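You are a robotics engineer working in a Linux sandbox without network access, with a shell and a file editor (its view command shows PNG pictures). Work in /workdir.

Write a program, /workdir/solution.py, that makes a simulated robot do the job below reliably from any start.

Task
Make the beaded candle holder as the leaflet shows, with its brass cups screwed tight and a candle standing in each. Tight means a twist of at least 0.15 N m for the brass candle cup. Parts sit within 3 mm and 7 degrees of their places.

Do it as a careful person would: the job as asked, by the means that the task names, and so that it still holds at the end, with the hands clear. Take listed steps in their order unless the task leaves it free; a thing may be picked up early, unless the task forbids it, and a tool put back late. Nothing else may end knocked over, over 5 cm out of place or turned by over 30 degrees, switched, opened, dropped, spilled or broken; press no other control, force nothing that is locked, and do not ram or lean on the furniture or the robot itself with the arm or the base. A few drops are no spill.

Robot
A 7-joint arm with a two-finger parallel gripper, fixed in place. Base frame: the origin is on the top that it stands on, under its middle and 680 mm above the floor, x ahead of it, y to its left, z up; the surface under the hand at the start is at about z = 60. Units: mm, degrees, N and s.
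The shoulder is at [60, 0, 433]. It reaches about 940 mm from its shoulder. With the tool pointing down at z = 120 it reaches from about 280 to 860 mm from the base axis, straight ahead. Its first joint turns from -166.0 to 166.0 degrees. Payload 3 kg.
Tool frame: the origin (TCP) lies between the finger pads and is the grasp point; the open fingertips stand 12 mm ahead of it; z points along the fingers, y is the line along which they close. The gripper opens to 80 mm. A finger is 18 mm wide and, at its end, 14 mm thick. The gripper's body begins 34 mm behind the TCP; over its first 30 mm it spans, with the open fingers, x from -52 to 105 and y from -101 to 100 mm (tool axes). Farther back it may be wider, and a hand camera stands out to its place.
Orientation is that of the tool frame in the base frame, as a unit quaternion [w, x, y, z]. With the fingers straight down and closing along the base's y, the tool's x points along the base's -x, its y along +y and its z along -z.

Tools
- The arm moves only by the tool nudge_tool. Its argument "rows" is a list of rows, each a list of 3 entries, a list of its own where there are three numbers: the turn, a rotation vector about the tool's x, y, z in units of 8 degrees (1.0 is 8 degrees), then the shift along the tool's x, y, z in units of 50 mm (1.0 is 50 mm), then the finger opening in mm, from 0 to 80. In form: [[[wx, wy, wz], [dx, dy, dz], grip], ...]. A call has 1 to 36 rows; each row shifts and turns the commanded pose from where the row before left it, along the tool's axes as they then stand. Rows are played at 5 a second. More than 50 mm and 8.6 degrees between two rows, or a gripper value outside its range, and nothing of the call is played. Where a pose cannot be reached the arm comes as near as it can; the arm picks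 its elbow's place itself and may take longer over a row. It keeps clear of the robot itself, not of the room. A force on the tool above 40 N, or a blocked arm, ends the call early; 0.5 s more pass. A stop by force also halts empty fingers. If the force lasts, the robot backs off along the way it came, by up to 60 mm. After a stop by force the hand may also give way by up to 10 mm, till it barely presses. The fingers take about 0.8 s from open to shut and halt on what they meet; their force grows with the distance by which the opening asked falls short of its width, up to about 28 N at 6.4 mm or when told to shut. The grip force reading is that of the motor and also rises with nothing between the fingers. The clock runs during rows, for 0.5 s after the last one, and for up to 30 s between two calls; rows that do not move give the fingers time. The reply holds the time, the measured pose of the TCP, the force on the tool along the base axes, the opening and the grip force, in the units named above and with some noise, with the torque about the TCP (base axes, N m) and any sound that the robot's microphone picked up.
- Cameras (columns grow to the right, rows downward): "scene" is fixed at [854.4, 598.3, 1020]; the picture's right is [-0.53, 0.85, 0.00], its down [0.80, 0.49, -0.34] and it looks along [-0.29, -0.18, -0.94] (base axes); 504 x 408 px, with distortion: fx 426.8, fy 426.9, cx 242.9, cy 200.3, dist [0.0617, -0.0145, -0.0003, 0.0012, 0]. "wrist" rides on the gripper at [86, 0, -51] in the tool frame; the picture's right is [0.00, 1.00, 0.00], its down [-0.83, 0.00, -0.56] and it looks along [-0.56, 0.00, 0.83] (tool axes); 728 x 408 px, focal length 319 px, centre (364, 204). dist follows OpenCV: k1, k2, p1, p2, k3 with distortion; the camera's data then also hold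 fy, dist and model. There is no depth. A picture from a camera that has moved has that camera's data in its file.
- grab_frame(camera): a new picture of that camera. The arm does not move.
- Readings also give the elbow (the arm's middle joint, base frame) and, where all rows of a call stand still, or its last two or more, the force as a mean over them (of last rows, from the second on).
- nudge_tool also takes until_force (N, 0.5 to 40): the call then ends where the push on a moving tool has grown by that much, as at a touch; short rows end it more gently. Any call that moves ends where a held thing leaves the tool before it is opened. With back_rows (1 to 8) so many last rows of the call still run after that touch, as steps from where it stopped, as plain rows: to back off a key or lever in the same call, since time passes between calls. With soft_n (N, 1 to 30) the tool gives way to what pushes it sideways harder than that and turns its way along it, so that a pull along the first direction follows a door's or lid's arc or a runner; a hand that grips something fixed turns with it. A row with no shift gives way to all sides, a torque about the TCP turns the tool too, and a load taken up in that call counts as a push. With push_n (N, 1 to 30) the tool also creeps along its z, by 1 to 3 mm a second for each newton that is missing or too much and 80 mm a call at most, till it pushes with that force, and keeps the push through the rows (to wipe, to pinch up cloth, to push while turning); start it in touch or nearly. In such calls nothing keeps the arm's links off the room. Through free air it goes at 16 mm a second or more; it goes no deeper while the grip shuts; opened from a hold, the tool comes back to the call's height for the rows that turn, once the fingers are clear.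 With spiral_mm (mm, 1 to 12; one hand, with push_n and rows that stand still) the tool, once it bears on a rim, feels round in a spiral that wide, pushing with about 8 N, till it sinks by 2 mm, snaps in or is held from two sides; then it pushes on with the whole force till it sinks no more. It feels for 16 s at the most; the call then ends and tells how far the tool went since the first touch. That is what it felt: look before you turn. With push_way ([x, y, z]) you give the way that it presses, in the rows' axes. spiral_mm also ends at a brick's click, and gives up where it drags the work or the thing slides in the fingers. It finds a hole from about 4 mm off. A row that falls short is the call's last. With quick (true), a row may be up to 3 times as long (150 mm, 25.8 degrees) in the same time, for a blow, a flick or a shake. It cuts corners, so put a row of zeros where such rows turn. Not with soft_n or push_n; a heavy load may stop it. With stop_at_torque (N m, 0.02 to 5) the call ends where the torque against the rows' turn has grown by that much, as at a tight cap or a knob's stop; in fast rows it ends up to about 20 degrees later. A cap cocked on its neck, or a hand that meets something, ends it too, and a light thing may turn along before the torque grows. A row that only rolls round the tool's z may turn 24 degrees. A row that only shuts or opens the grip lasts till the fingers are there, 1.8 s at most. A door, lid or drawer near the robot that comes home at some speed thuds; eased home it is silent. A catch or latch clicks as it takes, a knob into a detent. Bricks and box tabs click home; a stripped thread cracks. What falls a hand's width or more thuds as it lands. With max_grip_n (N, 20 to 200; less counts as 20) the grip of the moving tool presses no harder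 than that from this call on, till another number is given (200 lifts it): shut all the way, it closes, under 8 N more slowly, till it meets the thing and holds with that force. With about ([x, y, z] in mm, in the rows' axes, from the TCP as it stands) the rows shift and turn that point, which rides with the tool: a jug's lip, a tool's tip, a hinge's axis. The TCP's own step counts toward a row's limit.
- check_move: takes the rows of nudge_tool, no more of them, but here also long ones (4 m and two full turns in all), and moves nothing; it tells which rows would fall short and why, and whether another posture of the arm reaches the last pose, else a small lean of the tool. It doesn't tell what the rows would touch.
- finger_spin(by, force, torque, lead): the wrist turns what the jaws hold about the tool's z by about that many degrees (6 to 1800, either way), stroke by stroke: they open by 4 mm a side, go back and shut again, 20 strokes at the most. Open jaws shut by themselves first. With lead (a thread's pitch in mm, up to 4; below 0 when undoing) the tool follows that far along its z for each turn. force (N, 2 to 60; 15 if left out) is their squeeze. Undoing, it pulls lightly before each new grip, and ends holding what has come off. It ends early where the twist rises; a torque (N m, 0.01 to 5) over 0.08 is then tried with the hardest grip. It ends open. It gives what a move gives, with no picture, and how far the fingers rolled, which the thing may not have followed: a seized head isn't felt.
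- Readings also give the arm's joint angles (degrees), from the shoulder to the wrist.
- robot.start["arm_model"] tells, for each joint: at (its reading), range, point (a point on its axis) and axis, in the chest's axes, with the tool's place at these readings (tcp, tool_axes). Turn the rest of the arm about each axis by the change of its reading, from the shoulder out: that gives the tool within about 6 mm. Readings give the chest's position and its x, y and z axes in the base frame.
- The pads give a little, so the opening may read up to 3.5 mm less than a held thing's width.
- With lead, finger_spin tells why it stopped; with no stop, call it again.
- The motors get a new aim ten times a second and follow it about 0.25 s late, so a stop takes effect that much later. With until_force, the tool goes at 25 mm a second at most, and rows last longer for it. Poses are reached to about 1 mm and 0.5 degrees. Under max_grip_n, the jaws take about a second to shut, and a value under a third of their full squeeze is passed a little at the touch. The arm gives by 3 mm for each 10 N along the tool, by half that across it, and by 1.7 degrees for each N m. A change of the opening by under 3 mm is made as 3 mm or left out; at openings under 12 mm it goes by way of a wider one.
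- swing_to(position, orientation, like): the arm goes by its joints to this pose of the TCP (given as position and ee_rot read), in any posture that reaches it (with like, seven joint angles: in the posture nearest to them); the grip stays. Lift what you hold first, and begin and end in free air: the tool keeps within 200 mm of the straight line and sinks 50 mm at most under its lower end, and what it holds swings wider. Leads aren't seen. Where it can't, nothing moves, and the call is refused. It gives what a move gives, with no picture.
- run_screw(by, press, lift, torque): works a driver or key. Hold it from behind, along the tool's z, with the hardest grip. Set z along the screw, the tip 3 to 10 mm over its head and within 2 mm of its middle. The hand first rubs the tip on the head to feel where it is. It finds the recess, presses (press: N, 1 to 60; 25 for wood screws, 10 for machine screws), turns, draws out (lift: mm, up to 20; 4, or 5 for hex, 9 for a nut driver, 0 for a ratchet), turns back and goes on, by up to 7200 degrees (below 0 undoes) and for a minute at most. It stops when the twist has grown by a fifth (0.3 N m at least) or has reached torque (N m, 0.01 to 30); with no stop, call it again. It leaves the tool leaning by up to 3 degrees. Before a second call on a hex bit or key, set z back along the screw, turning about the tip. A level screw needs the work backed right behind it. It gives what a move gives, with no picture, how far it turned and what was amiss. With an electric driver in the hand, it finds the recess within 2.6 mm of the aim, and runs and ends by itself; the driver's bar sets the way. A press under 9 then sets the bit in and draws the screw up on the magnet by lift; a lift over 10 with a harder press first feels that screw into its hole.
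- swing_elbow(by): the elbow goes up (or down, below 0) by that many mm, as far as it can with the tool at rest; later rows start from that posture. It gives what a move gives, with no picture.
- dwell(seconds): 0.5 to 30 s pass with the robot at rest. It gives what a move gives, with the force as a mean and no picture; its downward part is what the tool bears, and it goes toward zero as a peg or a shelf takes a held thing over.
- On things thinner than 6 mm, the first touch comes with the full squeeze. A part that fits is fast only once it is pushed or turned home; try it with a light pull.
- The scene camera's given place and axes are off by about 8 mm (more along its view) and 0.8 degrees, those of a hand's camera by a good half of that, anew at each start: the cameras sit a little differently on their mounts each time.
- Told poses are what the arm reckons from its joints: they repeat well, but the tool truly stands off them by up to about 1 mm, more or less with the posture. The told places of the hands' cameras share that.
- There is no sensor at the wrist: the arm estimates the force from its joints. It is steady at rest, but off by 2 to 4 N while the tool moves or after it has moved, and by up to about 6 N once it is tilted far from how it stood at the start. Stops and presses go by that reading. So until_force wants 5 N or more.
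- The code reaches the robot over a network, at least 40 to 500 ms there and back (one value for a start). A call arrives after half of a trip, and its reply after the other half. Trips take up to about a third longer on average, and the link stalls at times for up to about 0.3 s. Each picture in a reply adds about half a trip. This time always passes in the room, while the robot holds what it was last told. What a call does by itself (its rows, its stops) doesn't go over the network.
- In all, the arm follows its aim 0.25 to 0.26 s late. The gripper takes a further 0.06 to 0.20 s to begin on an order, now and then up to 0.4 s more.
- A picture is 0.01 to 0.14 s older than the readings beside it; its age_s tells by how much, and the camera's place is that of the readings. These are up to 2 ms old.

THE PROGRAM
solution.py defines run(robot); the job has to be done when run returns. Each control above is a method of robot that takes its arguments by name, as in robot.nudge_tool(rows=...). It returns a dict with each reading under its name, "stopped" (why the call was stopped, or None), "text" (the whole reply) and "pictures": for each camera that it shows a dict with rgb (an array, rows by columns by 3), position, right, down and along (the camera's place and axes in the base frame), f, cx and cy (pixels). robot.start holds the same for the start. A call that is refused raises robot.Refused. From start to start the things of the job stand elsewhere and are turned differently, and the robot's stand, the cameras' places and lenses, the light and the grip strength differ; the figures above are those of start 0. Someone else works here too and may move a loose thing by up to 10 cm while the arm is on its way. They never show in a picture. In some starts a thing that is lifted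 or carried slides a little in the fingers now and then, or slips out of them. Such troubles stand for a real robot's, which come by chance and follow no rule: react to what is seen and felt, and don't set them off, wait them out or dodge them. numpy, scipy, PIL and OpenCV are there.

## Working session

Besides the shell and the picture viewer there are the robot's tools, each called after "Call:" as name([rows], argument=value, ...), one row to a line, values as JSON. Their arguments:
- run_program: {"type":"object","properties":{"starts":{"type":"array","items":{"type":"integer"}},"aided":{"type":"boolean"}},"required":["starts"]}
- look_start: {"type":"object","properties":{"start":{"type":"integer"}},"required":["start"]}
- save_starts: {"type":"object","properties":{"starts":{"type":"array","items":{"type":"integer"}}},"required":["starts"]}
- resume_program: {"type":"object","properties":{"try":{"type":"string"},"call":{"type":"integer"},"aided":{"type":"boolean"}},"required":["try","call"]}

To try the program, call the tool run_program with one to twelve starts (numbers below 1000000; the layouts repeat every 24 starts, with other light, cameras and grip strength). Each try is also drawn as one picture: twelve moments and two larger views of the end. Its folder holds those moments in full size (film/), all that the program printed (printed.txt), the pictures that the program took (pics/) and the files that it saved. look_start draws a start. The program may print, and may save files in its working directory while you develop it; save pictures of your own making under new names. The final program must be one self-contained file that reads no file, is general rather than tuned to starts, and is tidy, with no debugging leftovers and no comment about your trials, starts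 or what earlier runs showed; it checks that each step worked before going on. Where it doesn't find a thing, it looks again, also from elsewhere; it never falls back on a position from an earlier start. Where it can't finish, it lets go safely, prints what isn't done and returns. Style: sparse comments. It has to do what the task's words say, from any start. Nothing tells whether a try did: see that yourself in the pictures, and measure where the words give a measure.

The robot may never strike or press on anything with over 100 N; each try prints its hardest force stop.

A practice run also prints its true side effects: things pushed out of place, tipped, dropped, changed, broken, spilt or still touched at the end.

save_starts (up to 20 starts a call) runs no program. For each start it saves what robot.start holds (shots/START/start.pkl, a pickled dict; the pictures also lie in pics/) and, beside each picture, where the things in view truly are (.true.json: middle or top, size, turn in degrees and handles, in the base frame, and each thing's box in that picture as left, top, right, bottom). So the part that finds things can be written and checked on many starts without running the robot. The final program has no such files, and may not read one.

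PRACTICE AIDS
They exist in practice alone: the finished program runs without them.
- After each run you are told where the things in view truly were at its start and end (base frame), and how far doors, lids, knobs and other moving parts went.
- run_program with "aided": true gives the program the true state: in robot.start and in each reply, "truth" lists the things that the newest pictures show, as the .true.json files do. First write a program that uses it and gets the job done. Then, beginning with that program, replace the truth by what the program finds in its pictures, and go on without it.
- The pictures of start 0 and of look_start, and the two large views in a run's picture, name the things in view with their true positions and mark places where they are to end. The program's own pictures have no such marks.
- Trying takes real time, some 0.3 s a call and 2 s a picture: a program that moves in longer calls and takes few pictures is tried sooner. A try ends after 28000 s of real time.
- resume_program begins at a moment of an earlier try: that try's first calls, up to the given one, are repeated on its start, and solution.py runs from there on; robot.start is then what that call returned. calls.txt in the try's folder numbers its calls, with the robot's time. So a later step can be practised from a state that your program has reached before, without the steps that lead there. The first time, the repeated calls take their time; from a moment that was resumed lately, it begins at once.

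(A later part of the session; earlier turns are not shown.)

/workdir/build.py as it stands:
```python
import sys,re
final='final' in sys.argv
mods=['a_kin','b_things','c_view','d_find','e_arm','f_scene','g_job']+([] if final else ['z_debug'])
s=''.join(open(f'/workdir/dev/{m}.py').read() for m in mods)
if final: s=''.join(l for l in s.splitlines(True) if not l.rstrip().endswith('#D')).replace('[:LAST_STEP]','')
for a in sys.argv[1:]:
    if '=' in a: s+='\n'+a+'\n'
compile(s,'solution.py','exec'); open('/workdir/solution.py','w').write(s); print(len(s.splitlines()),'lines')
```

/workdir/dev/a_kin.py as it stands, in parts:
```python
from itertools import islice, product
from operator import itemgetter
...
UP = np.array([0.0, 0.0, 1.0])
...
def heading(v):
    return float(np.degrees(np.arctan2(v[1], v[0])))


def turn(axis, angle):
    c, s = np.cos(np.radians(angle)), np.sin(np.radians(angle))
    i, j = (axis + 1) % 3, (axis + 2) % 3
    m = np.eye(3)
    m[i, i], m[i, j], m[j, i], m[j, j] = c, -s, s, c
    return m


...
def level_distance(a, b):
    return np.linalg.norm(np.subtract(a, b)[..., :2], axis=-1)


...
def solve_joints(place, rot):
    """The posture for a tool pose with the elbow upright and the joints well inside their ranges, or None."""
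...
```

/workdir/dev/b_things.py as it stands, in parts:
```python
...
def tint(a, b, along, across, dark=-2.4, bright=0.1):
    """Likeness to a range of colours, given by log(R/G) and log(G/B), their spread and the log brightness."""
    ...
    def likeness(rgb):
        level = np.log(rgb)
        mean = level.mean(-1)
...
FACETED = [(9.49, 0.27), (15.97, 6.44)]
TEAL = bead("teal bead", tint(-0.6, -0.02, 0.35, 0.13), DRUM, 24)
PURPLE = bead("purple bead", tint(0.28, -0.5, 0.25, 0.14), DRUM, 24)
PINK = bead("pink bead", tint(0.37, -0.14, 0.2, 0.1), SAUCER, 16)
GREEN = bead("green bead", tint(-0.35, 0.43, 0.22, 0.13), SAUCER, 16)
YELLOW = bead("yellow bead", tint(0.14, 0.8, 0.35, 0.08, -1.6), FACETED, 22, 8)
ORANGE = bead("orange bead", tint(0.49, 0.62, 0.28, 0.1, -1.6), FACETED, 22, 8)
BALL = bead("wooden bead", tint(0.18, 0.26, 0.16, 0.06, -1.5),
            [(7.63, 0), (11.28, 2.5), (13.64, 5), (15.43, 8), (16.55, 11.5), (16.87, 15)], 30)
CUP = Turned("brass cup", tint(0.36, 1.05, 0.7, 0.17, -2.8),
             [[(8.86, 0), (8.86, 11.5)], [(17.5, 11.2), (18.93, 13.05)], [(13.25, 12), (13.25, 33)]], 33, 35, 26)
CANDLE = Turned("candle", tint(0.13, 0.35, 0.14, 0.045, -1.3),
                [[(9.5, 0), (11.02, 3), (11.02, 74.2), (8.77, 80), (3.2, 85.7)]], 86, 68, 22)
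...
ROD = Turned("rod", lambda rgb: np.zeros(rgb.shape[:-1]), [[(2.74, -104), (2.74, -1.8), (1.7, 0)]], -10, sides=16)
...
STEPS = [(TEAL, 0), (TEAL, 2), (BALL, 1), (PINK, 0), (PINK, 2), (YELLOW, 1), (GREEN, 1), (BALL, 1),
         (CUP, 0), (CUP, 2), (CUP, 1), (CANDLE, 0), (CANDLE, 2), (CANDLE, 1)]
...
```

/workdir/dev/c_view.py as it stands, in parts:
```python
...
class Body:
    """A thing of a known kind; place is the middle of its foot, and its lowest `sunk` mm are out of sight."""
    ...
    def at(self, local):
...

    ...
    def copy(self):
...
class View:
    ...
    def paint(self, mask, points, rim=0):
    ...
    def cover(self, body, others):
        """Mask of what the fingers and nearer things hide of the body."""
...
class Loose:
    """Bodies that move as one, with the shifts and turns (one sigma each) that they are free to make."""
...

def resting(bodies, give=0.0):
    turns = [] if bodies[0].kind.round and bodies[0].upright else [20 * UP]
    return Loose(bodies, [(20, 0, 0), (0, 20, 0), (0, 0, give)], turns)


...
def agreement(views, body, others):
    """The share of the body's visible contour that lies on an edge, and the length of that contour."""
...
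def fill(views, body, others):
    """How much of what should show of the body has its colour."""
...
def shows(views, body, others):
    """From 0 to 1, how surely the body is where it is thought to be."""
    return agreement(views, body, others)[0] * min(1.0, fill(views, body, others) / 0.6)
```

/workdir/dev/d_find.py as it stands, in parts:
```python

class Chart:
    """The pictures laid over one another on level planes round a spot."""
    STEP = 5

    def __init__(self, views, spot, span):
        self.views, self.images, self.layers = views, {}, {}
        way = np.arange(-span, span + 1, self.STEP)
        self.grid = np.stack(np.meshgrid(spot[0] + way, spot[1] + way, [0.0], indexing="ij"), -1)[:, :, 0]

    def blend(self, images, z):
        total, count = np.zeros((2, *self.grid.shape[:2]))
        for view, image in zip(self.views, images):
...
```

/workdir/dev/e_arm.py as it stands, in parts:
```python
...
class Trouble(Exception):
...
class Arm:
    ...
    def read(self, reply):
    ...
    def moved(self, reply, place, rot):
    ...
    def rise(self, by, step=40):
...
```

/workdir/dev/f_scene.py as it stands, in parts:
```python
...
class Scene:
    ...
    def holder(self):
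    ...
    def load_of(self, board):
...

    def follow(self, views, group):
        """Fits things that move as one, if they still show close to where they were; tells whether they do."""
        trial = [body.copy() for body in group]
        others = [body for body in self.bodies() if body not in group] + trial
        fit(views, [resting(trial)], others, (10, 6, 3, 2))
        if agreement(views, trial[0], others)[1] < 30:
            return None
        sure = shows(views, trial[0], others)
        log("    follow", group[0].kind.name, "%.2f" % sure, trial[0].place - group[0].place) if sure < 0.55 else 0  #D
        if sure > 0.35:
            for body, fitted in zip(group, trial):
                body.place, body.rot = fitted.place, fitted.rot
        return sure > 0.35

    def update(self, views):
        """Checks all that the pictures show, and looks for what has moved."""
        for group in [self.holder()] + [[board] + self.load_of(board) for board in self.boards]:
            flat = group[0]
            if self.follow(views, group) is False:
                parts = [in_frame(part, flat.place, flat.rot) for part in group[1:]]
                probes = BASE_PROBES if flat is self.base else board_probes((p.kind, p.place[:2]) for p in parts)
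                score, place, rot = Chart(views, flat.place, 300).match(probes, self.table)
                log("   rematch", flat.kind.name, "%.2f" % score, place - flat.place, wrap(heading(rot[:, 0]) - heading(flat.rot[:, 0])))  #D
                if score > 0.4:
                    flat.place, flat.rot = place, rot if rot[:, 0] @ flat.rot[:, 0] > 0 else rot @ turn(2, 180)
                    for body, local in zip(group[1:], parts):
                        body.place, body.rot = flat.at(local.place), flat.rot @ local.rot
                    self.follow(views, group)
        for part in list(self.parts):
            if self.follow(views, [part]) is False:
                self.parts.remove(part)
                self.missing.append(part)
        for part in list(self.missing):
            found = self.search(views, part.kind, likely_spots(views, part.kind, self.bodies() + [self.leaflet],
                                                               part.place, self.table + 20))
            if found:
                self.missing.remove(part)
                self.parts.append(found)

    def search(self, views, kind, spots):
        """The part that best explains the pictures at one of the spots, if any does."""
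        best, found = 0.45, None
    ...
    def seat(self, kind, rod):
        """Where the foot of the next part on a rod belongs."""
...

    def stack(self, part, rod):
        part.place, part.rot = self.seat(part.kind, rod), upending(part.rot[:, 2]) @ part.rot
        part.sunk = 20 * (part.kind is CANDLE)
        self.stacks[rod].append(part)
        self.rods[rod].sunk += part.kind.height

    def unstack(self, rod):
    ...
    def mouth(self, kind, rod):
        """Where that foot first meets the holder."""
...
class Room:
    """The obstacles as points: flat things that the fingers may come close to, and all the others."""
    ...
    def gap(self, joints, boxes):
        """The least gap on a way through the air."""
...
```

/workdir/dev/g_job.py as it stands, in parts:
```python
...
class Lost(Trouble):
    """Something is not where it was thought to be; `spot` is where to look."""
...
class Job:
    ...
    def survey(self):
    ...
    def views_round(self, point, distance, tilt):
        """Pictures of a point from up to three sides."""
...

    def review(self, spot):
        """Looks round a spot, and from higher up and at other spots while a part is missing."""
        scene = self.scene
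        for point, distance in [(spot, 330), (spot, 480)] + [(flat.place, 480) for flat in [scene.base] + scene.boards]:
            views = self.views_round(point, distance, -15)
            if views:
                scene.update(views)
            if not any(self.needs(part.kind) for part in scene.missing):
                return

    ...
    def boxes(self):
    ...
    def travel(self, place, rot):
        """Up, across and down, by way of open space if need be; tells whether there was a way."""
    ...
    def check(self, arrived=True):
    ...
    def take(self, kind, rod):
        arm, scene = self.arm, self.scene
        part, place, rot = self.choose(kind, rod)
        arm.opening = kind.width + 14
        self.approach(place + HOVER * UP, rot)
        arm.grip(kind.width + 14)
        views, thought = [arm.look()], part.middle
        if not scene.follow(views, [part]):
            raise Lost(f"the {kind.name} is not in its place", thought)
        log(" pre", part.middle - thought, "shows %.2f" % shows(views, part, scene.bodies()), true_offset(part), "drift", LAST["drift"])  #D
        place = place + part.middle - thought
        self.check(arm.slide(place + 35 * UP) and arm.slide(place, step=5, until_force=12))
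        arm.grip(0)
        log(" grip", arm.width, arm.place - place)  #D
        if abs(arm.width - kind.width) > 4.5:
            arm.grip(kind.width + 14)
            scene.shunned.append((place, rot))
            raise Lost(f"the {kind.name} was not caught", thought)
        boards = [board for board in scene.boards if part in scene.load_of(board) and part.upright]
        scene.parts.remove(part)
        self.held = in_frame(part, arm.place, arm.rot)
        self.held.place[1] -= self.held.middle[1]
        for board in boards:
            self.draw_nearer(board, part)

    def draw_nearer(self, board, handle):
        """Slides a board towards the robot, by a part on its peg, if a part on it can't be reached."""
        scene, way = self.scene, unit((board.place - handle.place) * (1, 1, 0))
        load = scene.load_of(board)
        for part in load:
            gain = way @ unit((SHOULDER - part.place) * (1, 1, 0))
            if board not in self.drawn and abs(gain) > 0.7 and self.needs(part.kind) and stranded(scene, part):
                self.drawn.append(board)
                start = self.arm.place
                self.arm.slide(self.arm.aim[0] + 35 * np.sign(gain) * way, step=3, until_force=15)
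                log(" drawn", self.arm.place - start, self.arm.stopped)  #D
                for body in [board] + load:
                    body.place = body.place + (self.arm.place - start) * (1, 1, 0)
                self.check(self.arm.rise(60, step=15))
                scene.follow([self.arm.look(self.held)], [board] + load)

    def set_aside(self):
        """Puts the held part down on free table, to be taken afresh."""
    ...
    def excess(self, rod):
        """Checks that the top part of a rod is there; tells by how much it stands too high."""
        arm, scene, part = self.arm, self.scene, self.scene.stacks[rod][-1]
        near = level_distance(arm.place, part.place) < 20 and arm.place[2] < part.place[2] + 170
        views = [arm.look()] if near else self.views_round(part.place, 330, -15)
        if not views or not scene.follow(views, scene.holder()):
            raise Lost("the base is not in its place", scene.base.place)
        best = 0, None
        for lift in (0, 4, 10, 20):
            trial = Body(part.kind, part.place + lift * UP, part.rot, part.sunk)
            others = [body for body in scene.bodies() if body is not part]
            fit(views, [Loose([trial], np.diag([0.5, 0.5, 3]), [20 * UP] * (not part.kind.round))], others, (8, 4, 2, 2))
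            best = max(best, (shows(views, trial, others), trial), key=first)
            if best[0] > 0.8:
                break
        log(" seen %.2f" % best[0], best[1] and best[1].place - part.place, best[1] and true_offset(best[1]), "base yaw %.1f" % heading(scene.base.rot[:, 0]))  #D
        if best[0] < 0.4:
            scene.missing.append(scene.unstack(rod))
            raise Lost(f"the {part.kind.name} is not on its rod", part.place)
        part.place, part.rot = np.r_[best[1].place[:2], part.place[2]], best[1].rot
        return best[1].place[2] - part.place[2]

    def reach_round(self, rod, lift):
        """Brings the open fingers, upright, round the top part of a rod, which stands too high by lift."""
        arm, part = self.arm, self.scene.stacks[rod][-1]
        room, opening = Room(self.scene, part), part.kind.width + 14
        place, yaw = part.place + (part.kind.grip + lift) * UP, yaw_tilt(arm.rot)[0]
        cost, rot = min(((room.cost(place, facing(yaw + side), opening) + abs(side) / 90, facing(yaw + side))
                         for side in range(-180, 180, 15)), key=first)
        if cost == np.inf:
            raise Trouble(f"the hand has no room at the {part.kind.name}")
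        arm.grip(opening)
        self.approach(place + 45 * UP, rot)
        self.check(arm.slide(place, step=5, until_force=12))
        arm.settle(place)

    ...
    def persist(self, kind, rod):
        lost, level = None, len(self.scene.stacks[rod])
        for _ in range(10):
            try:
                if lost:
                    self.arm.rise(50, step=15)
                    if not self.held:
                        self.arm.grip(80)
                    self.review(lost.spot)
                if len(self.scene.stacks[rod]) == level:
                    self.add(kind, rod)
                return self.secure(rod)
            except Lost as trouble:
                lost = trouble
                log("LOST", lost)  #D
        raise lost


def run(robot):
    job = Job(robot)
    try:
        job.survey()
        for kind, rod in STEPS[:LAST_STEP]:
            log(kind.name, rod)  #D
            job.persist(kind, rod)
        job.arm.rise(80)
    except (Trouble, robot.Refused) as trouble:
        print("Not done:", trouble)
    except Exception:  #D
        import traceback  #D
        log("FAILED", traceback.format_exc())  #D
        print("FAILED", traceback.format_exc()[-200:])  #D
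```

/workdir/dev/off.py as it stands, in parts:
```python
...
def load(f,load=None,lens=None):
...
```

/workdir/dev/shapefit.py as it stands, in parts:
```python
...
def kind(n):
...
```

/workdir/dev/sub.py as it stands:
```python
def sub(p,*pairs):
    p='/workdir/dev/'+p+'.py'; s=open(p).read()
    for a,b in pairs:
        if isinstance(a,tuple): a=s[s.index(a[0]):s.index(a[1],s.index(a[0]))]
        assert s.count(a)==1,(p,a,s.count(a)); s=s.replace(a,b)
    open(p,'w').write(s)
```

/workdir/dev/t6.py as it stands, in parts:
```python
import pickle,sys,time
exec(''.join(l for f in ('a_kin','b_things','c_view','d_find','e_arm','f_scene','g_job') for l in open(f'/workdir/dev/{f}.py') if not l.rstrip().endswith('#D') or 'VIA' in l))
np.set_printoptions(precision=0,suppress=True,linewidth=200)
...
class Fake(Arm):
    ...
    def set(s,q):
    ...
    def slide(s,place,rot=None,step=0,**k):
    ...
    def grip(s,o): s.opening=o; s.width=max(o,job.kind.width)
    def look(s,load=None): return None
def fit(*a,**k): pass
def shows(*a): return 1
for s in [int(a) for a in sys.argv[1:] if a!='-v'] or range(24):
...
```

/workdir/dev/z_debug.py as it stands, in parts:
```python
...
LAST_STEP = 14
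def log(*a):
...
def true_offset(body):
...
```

View /workdir/v/a.png

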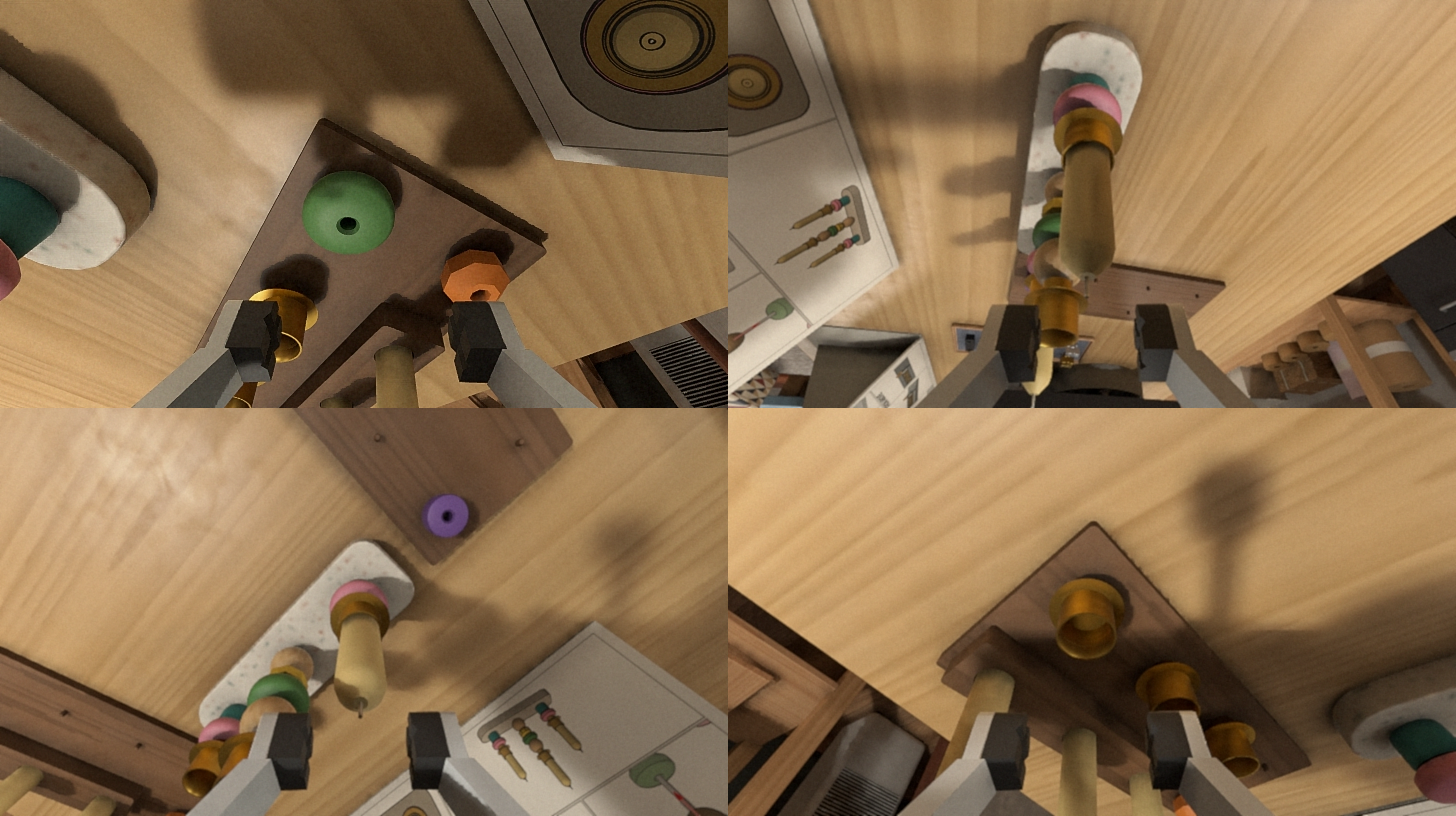

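View /workdir/runs/025_start41/film.png

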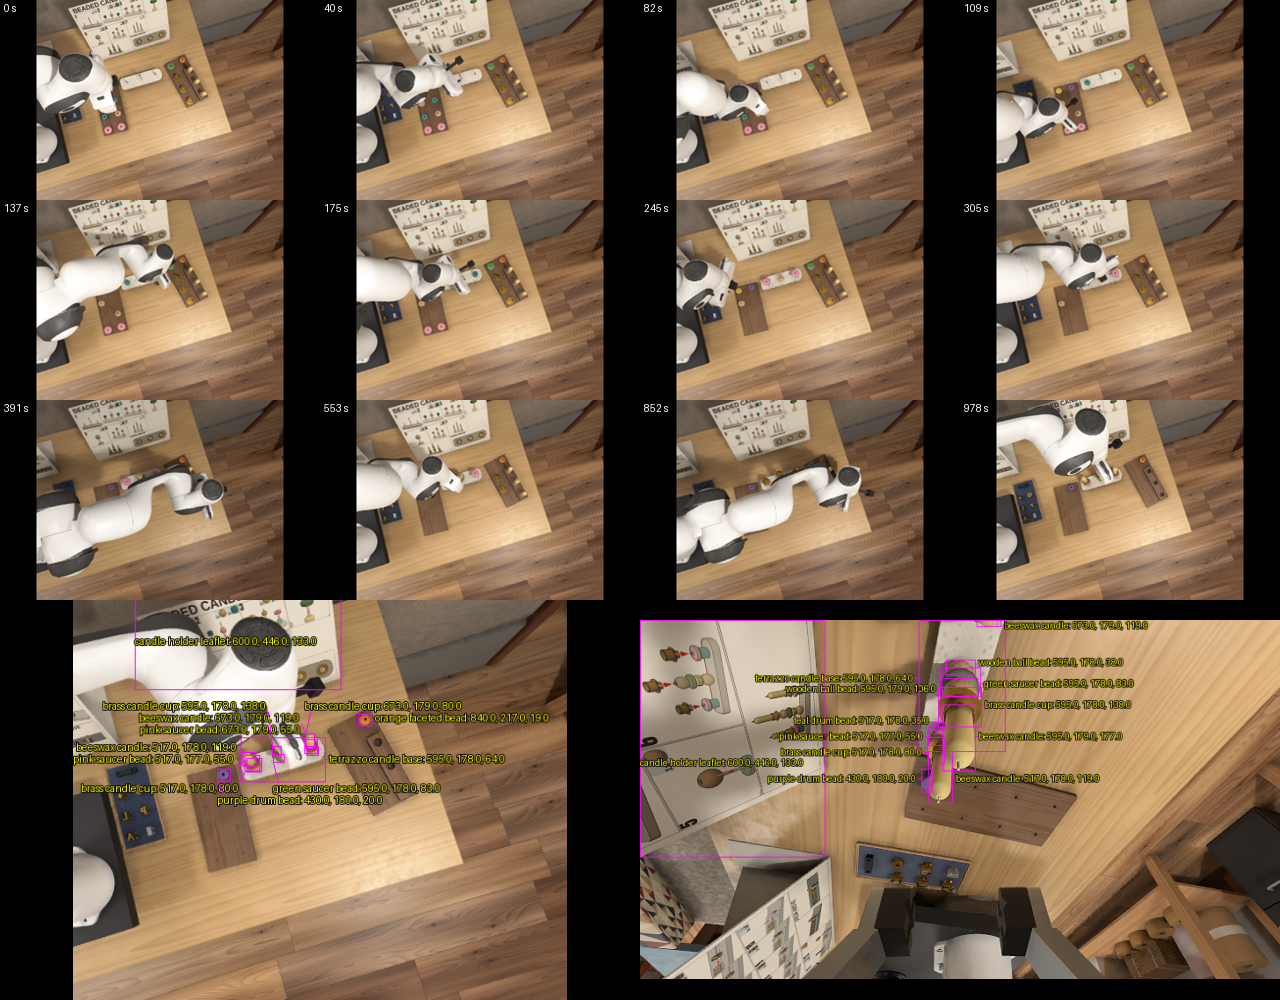

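```bash
cd /workdir; cat > dev/t8.py <<'EOF'
exec(open('/workdir/dev/off.py').read())
NAMES={'teal':TEAL,'purple':PURPLE,'pink':PINK,'green':GREEN,'yellow':YELLOW,'orange':ORANGE,'wooden':BALL,'brass':CUP,'beeswax':CANDLE}
S={k:[] for k in NAMES}
for f in sorted(glob.glob('runs/025_*/v*.pkl')+glob.glob('runs/019_*/v*.pkl')+glob.glob('runs/023_*/v0[0-4]*.pkl')):
    d=pickle.load(open(f,'rb'))
    if d['white'] is None: continue
    v=load(f); B=[(t['name'].split()[0],Body(NAMES[t['name'].split()[0]],np.array(t['centre'])-UP*NAMES[t['name'].split()[0]].height/2)) for t in d['truth'] if t['name'].split()[0] in NAMES and 'board' not in t['name'] and t['tilt']<5]
    for n,b in B:
        if np.linalg.norm(b.middle-v.eye)>330: continue
        m=np.zeros_like(v.blind)
        for piece in b.kind.pieces: v.paint(m,b.at(np.maximum(piece,(-99,-99,20*(b.kind is CANDLE)))))
        m=cv2.erode(m,np.ones((5,5))); px=v.rgb[m>v.cover(b,[x for _,x in B])]/v.lens.white
        if len(px)>400: S[n].append((f,px[::max(1,len(px)//150)]))
pickle.dump(S,open('/tmp/cols.pkl','wb'))
for n,L in S.items():
    F=np.array([NAMES[n].likeness(p).mean() for _,p in L]); M=np.array([np.median(np.c_[np.log(p[:,:2]/p[:,1:]),np.log(p).mean(1)],0) for _,p in L])
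    print(n,len(L),'fill pct',np.percentile(F,[1,5,25,50]),'med',np.median(M,0),'p2',np.percentile(M,2,0),'p98',np.percentile(M,98,0),'worst',M[np.argsort(F)[:max(3,len(F)//30)]].mean(0))
EOF
python3 dev/t8.py
```

```text
teal 487 fill pct [0.38 0.55 0.85 0.89] med [-0.59 -0.01 -1.06] p2 [-0.7  -0.05 -1.69] p98 [-0.4   0.1  -0.64] worst [-0.36  0.1  -1.5 ]
purple 188 fill pct [0.57 0.7  0.84 0.9 ] med [ 0.26 -0.53 -0.91] p2 [ 0.21 -0.57 -1.65] p98 [ 0.35 -0.4  -0.54] worst [ 0.34 -0.39 -1.65]
pink 609 fill pct [0.37 0.65 0.83 0.9 ] med [ 0.37 -0.15 -0.35] p2 [ 0.34 -0.16 -1.2 ] p98 [ 0.46 -0.06 -0.14] worst [ 0.47 -0.04 -1.15]
green 238 fill pct [0.02 0.72 0.84 0.89] med [-0.35  0.43 -0.92] p2 [-0.39  0.36 -1.45] p98 [-0.27  0.48 -0.64] worst [-0.03  0.43 -0.99]
yellow 168 fill pct [0.38 0.53 0.7  0.83] med [ 0.17  0.85 -0.87] p2 [ 0.12  0.77 -1.57] p98 [ 0.24  0.99 -0.47] worst [ 0.25  0.98 -1.61]
orange 47 fill pct [0.34 0.4  0.68 0.8 ] med [ 0.5   0.66 -0.84] p2 [ 0.47  0.6  -1.68] p98 [ 0.59  0.79 -0.59] worst [ 0.59  0.72 -1.69]
wooden 595 fill pct [0.56 0.69 0.84 0.89] med [ 0.17  0.26 -0.62] p2 [ 0.15  0.23 -1.3 ] p98 [ 0.25  0.32 -0.33] worst [ 0.25  0.35 -1.23]
brass 531 fill pct [0.28 0.48 0.7  0.8 ] med [ 0.41  1.15 -1.57] p2 [ 0.1   0.31 -2.05] p98 [ 0.46  1.4  -0.7 ] worst [ 0.1   0.41 -0.92]
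beeswax 218 fill pct [0.14 0.38 0.65 0.82] med [ 0.15  0.38 -0.72] p2 [ 0.09  0.32 -1.23] p98 [ 0.23  0.47 -0.32] worst [ 0.23  0.49 -1.23]
```

```bash
cd /workdir; python3 - <<'EOF'
exec(open('dev/sub.py').read())
sub('a_kin',("from itertools import islice, product","from contextlib import suppress\nfrom itertools import islice, product"))
sub('b_things',("tint(0.13, 0.35, 0.14, 0.045, -1.3)","tint(0.16, 0.39, 0.16, 0.05, -1.7)"),("tint(0.14, 0.8, 0.35, 0.08, -1.6)","tint(0.18, 0.87, 0.35, 0.09, -1.9)"),
 ("tint(0.49, 0.62, 0.28, 0.1, -1.6)","tint(0.51, 0.67, 0.28, 0.1, -1.9)"),("tint(-0.6, -0.02, 0.35, 0.13)","tint(-0.56, 0.01, 0.35, 0.14)"),("tint(0.37, -0.14, 0.2, 0.1)","tint(0.39, -0.12, 0.2, 0.11)"),
 ("tint(0.18, 0.26, 0.16, 0.06, -1.5)","tint(0.19, 0.28, 0.16, 0.06, -1.7)"))
sub('c_view',(("def resting(","def fit("),'''def resting(bodies, give=20.0):
    turns = [] if bodies[0].kind.round and bodies[0].upright else [give * UP]
    return Loose(bodies, [(give, 0, 0), (0, give, 0)], turns)


'''),
 (("def shows(","\n\n\nclass Chart") if False else '''    return agreement(views, body, others)[0] * min(1.0, fill(views, body, others) / 0.6)
''','''    return agreement(views, body, others)[0] * min(1.0, fill(views, body, others) / 0.6)


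def all_show(views, bodies, others):
    """The same for a group; None if too little of it is in sight."""
    bodies = [body for body in bodies if body.kind is not ROD]
    lengths = np.array([agreement(views, body, others)[1] for body in bodies])
    if lengths.sum() < 30:
        return None
    return np.average([shows(views, body, others) for body in bodies], weights=lengths)
'''))
sub('f_scene',(("    def follow(","    def update("),'''    def follow(self, views, group):
        """Fits things that move as one, if they still show close to where they were; tells whether they do."""
        rest, best, found = [body for body in self.bodies() if body not in group], 0.35, None
        for give, reaches in ((2, (4, 2, 2)), (20, (12, 7, 4, 2)), (20, (28, 18, 10, 5, 2))):
            trial = [body.copy() for body in group]
            fit(views, [resting(trial, give)], rest + trial, reaches)
            sure = all_show(views, trial, rest + trial)
            if sure is None and give == 2:
                return None
            if (sure or 0) > best:
                best, found = sure + 0.1, trial
            if best > 0.8:
                break
        log("    follow", group[0].kind.name, "%.2f" % (best - 0.1), found and found[0].place - group[0].place) if best < 0.65 or level_distance(found[0].place, group[0].place) > 4 else 0  #D
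        for body, fitted in zip(group, found or []):
            body.place, body.rot = fitted.place, fitted.rot
        return found is not None

'''),
 ('''    def update(self, views):
        """Checks all that the pictures show, and looks for what has moved."""''','''    def update(self, views, kind, rod):
        """Checks all that the pictures show, and looks for what has moved, first on the rod that is in work."""'''),
 ('''        for part in list(self.missing):
            found = self.search(''','''        for part in list(self.missing):
            if part.kind is kind is self.wanted(rod) and level_distance(part.place, self.rods[rod].place) < 20:
                self.stack(part.copy(), rod)
                if self.top(views, rod)[0] > 0.6:
                    log("   landed on its rod")  #D
                    self.missing.remove(part)
                    continue
                self.unstack(rod)
            found = self.search('''),
 ("    def stack(self, part, rod):",'''    def wanted(self, rod):
        """The kind of part that a rod takes next."""
        return ([kind for kind, where in STEPS if where == rod] + [None])[len(self.stacks[rod])]

    def top(self, views, rod):
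        """How surely the top part of a rod shows, and its pose, which may be higher than its seat."""
        part, best = self.stacks[rod][-1], (0, None)
        others = [body for body in self.bodies() if body is not part]
        for lift in (0, 4, 10, 20):
            trial = Body(part.kind, part.place + lift * UP, part.rot, part.sunk)
            fit(views, [Loose([trial], np.diag([0.5, 0.5, 3]), [20 * UP] * (not part.kind.round))], others, (8, 4, 2, 2))
            best = max(best, (shows(views, trial, others), trial), key=first)
            if best[0] > 0.8:
                break
        return best

    def stack(self, part, rod):'''))
sub('g_job',
 ("    def review(self, spot):","    def review(self, spot, kind, rod):"),("scene.update(views)","scene.update(views, kind, rod)"),("self.review(lost.spot)","self.review(lost.spot, kind, rod)"),
 ("""        for board in boards:
            self.draw_nearer(board, part)
""","""        for board in boards:
            self.draw_nearer(board, part)
        self.check(arm.rise(40, step=10))
        for board in set(boards) & set(self.drawn):
            scene.follow([arm.look(self.held)], [board] + scene.load_of(board))
"""),
 ("""                self.check(self.arm.rise(60, step=15))
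                scene.follow([self.arm.look(self.held)], [board] + load)
""",""),
 (("        near = level_distance(arm.place, part.place) < 20","    def reach_round("),'''        sure, found = 0, None
        for close in (True, False):
            views = [arm.look()] if close else self.views_round(part.place, 330, -15)
            if views and scene.follow(views, scene.holder()):
                sure, found = scene.top(views, rod)
                log(" seen %.2f" % sure, found and found.place - part.place, found and true_offset(found), "base yaw %.1f" % heading(scene.base.rot[:, 0]))  #D
            elif not close:
                raise Lost("the base is not in its place", scene.base.place)
            if sure > 0.45:
                part.place, part.rot = np.r_[found.place[:2], part.place[2]], found.rot
                return found.place[2] - part.place[2]
        scene.missing.append(scene.unstack(rod))
        raise Lost(f"the {part.kind.name} is not on its rod", part.place)

'''),
 (("def run(robot):","    except Exception"),'''    def verify(self):
        """A last look round the holder."""
        scene = self.scene
        views = self.views_round(scene.base.place, 400, -20)
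        if views:
            scene.follow(views, scene.holder())
        for part in (part for stack in scene.stacks for part in stack if views):
            sure = all_show(views, [part], scene.bodies())
            log(" final", part.kind.name, sure and round(sure, 2)) if sure is None or sure < 0.5 else 0  #D
            if sure is not None and sure < 0.2:
                raise Trouble(f"a {part.kind.name} does not show in its place")

    def let_go(self):
        arm = self.arm
        with suppress(Trouble):
            if self.held:
                self.set_aside()
        if self.held:
            arm.slide(np.r_[arm.place[:2], self.scene.table], step=5, until_force=8)
        arm.grip(arm.width + 14)
        arm.rise(80, step=15)


def run(robot):
    job, steps = Job(robot), STEPS[:LAST_STEP]
    try:
        job.survey()
        while steps:
            log(steps[0][0].name, steps[0][1])  #D
            job.persist(*steps[0])
            steps = steps[1:]
        job.arm.rise(60)
        job.verify()
        print("Done: all beads are on, the cups are tight and the candles stand in them.")
    except (Trouble, robot.Refused) as trouble:
        with suppress(robot.Refused):
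            job.let_go()
        print(f"Stopped: {trouble}. Not done:",
              ", ".join(f"{kind.name} on rod {rod + 1}" for kind, rod in steps) or "the last check")
'''),
 ("        raise lost\n\n\n","        raise lost\n\n"))
EOF
cat > dev/x_drop.py <<'EOF'


def install_drops(chance, kinds=None, spin=False):
    take, rng, count = Job.take, np.random.default_rng(int(time.time() * 1000) % 100000), {}

    def dropping(self, kind, rod):
        take(self, kind, rod)
        key = kind, rod, len(self.scene.stacks[rod])
        if key in count or rng.random() > chance or (kinds and kind not in kinds):
            return
        count[key], arm = 1, self.arm
        goal = self.scene.mouth(kind, rod)
        place = arm.place + rng.uniform(0.1, 0.75) * (goal - arm.place) + rng.normal(0, 15, 3)
        rot = arm.rot @ turn(1, rng.uniform(-8, 8))
        for height in np.arange(rng.uniform(60, 130), 300, 15):
            place[2] = self.scene.table + height + kind.grip - 15
            q = solve_joints(place, rot)
            if q is not None and Room(self.scene).gap(q, self.boxes()) > 24 and self.travel(place, rot):
                break
        else:
            return
        way = rng.normal(0, 0.15, 3) * (1, 1, 0)
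        arm.moved(arm.robot.nudge_tool(rows=[[[0, 0, 0], (way @ arm.rot).tolist(), g] for g in (kind.width + 14, kind.width + 14)]), arm.place, arm.rot)
        arm.aim = arm.place, arm.rot
        log("DROP", kind.name, arm.place)
        arm.grip(0)
        self.check()
    Job.take = dropping
    if not spin:
        Job.secure = lambda self, rod: self.excess(rod) if self.scene.stacks[rod][-1].kind is not CUP else skip(self, rod)

    def skip(self, rod):
        if self.excess(rod):
            self.scene.stacks[rod][-1].place[2] += 4.5
EOF
sed -i "s/+(\[\] if final else \['z_debug'\])/+([] if final else ['z_debug','x_drop'])/" build.py; python3 build.py "_=install_drops(1.0)"; python3 dev/t6.py 17 2 | cut -c1-200
```

```text
1538 lines
17 te 0 t-10 q0|wo 0 t-20 q3|pi 0 t10 q-0|gr 0 t5 q-10|wo 0 t-20 q0|br 1 t5 q1|br 1 t0 q0 leeway 7 leaflet 99 drawn 0 15s
2 te 0 t10 q-1|wo 0 t-20 q17|pi 0 t-20 q-6|pi 0 t-10 q-1|wo 0 t-20 q1|br 1 t5 q6 leeway 19 leaflet 30 drawn 1 12s
```

```bash
cd /workdir && wc -l dev/*.py solution.py && cat build.py && cat rep.sh && cat dev/x_drop.py dev/z_debug.py
```

```text
   193 dev/a_kin.py
    96 dev/b_things.py
   262 dev/c_view.py
    13 dev/col2.py
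    33 dev/colours.py
    98 dev/d_find.py
    25 dev/e1.py
     5 dev/e2.py
    12 dev/e3.py
    17 dev/e4.py
    14 dev/e5.py
    14 dev/e6.py
    31 dev/e7.py
    80 dev/e_arm.py
   322 dev/f_scene.py
   415 dev/g_job.py
    15 dev/hand.py
    23 dev/kin0.py
    17 dev/layouts.py
    45 dev/lib0.py
    53 dev/lib1.py
    84 dev/meas.py
    33 dev/meas2.py
    16 dev/off.py
    56 dev/shapefit.py
    59 dev/shapefit2.py
     6 dev/sub.py
    17 dev/t1.py
     9 dev/t2.py
    26 dev/t3.py
    11 dev/t4.py
    20 dev/t5.py
    60 dev/t6.py
    27 dev/t7.py
    17 dev/t8.py
    32 dev/t_reach.py
    34 dev/x_drop.py
    36 dev/z_debug.py
  1538 solution.py
  3864 total
import sys,re
final='final' in sys.argv
mods=['a_kin','b_things','c_view','d_find','e_arm','f_scene','g_job']+([] if final else ['z_debug','x_drop'])
s=''.join(open(f'/workdir/dev/{m}.py').read() for m in mods)
if final: s=''.join(l for l in s.splitlines(True) if not l.rstrip().endswith('#D')).replace('[:LAST_STEP]','')
for a in sys.argv[1:]:
    if '=' in a: s+='\n'+a+'\n'
compile(s,'solution.py','exec'); open('/workdir/solution.py','w').write(s); print(len(s.splitlines()),'lines')
#!/bin/bash
# rep.sh RUN : compact report
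for d in runs/$1_start*; do echo "== $d $(cat $d/printed.txt | tail -1 | cut -c1-150)"; L=$d/log.txt
grep -E "LOST|STOP|SOUND|drawn|rematch|search|hole|REFUSED|VIA|POSTURE|caught|FAILED|Error" $L | cut -c1-150 | head -${2:-14}
echo -n " put: "; grep " put " $L | sed -E 's/.*put \(([^)]*)\) sunk ([-0-9.]+) of ([0-9]+).*/\2\/\3/' | tr '\n' ' '; echo
echo -n " seen: "; grep " seen " $L | sed -E 's/.*seen ([0-9.]+) \[ *[-0-9.]+ +[-0-9.]+ +([-0-9.]+) *\].*/\1:\2/; s/^0\././' | tr '\n' ' '; echo
echo -n " spin: "; grep " spin " $L | awk '{printf "%s%s ", $5, ($6=="None"?"":"T")}'; echo -n " yaw: "; grep " seen " $L | awk '{print $NF}' | sed -n '1p;8,$p' | tr '\n' ' '; echo
done


def install_drops(chance, kinds=None, spin=False):
    take, rng, count = Job.take, np.random.default_rng(int(time.time() * 1000) % 100000), {}

    def dropping(self, kind, rod):
        take(self, kind, rod)
        key = kind, rod, len(self.scene.stacks[rod])
        if key in count or rng.random() > chance or (kinds and kind not in kinds):
            return
        count[key], arm = 1, self.arm
        goal = self.scene.mouth(kind, rod)
        place = arm.place + rng.uniform(0.1, 0.75) * (goal - arm.place) + rng.normal(0, 15, 3)
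        rot = arm.rot @ turn(1, rng.uniform(-8, 8))
        for height in np.arange(rng.uniform(60, 130), 300, 15):
            place[2] = self.scene.table + height + kind.grip - 15
            q = solve_joints(place, rot)
            if q is not None and Room(self.scene).gap(q, self.boxes()) > 24 and self.travel(place, rot):
                break
        else:
            return
        way = rng.normal(0, 0.15, 3) * (1, 1, 0)
        arm.moved(arm.robot.nudge_tool(rows=[[[0, 0, 0], (way @ arm.rot).tolist(), g] for g in (kind.width + 14, kind.width + 14)]), arm.place, arm.rot)
        arm.aim = arm.place, arm.rot
        log("DROP", kind.name, arm.place)
        arm.grip(0)
        self.check()
    Job.take = dropping
    if not spin:
        Job.secure = lambda self, rod: self.excess(rod) if self.scene.stacks[rod][-1].kind is not CUP else skip(self, rod)

    def skip(self, rod):
        if self.excess(rod):
            self.scene.stacks[rod][-1].place[2] += 4.5


import pickle, time
np.set_printoptions(precision=1, suppress=True, linewidth=200)
LAST = {"n": 0, "truth": [], "t0": time.time()}
LAST_STEP = 14


def log(*a):
    with open("log.txt", "a") as f:
        print("%4.0f p%-3d" % (LAST["reply"]["clock"], LAST["n"]), *a, file=f)


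def note_reply(arm, reply):
    LAST["reply"] = reply
    if reply.get("stopped") and "as much as" not in reply["stopped"] and "twist" not in reply["stopped"]:
        log("   STOP", reply["stopped"], arm.place, arm.width)
    if reply.get("sound"):
        log("   SOUND", reply["sound"])


def note_picture(arm, reply):
    picture, LAST["truth"] = reply["pictures"]["wrist"], reply.get("truth") or []
    LAST["n"] += 1
    pic = {k: v for k, v in picture.items() if k != "rgb"}
    cv2.imwrite("v%03d.png" % LAST["n"], np.asarray(picture["rgb"])[..., ::-1])
    pickle.dump({"pic": pic, "p": arm.place, "R": arm.rot, "w": arm.width, "truth": LAST["truth"],
                 "mount": arm.lens.mount.copy(), "white": arm.lens.white}, open("v%03d.pkl" % LAST["n"], "wb"))


def true_offset(body):
    near = [t for t in LAST["truth"] if body.kind.name.split()[-1 if body.kind in (CUP,) else 0] in t["name"]]
    if not near:
        return ""
    t = min(near, key=lambda t: np.linalg.norm(body.middle - t["centre"]))
    return "true %s tilt %s" % (t["centre"] - body.middle, t["tilt"])
```

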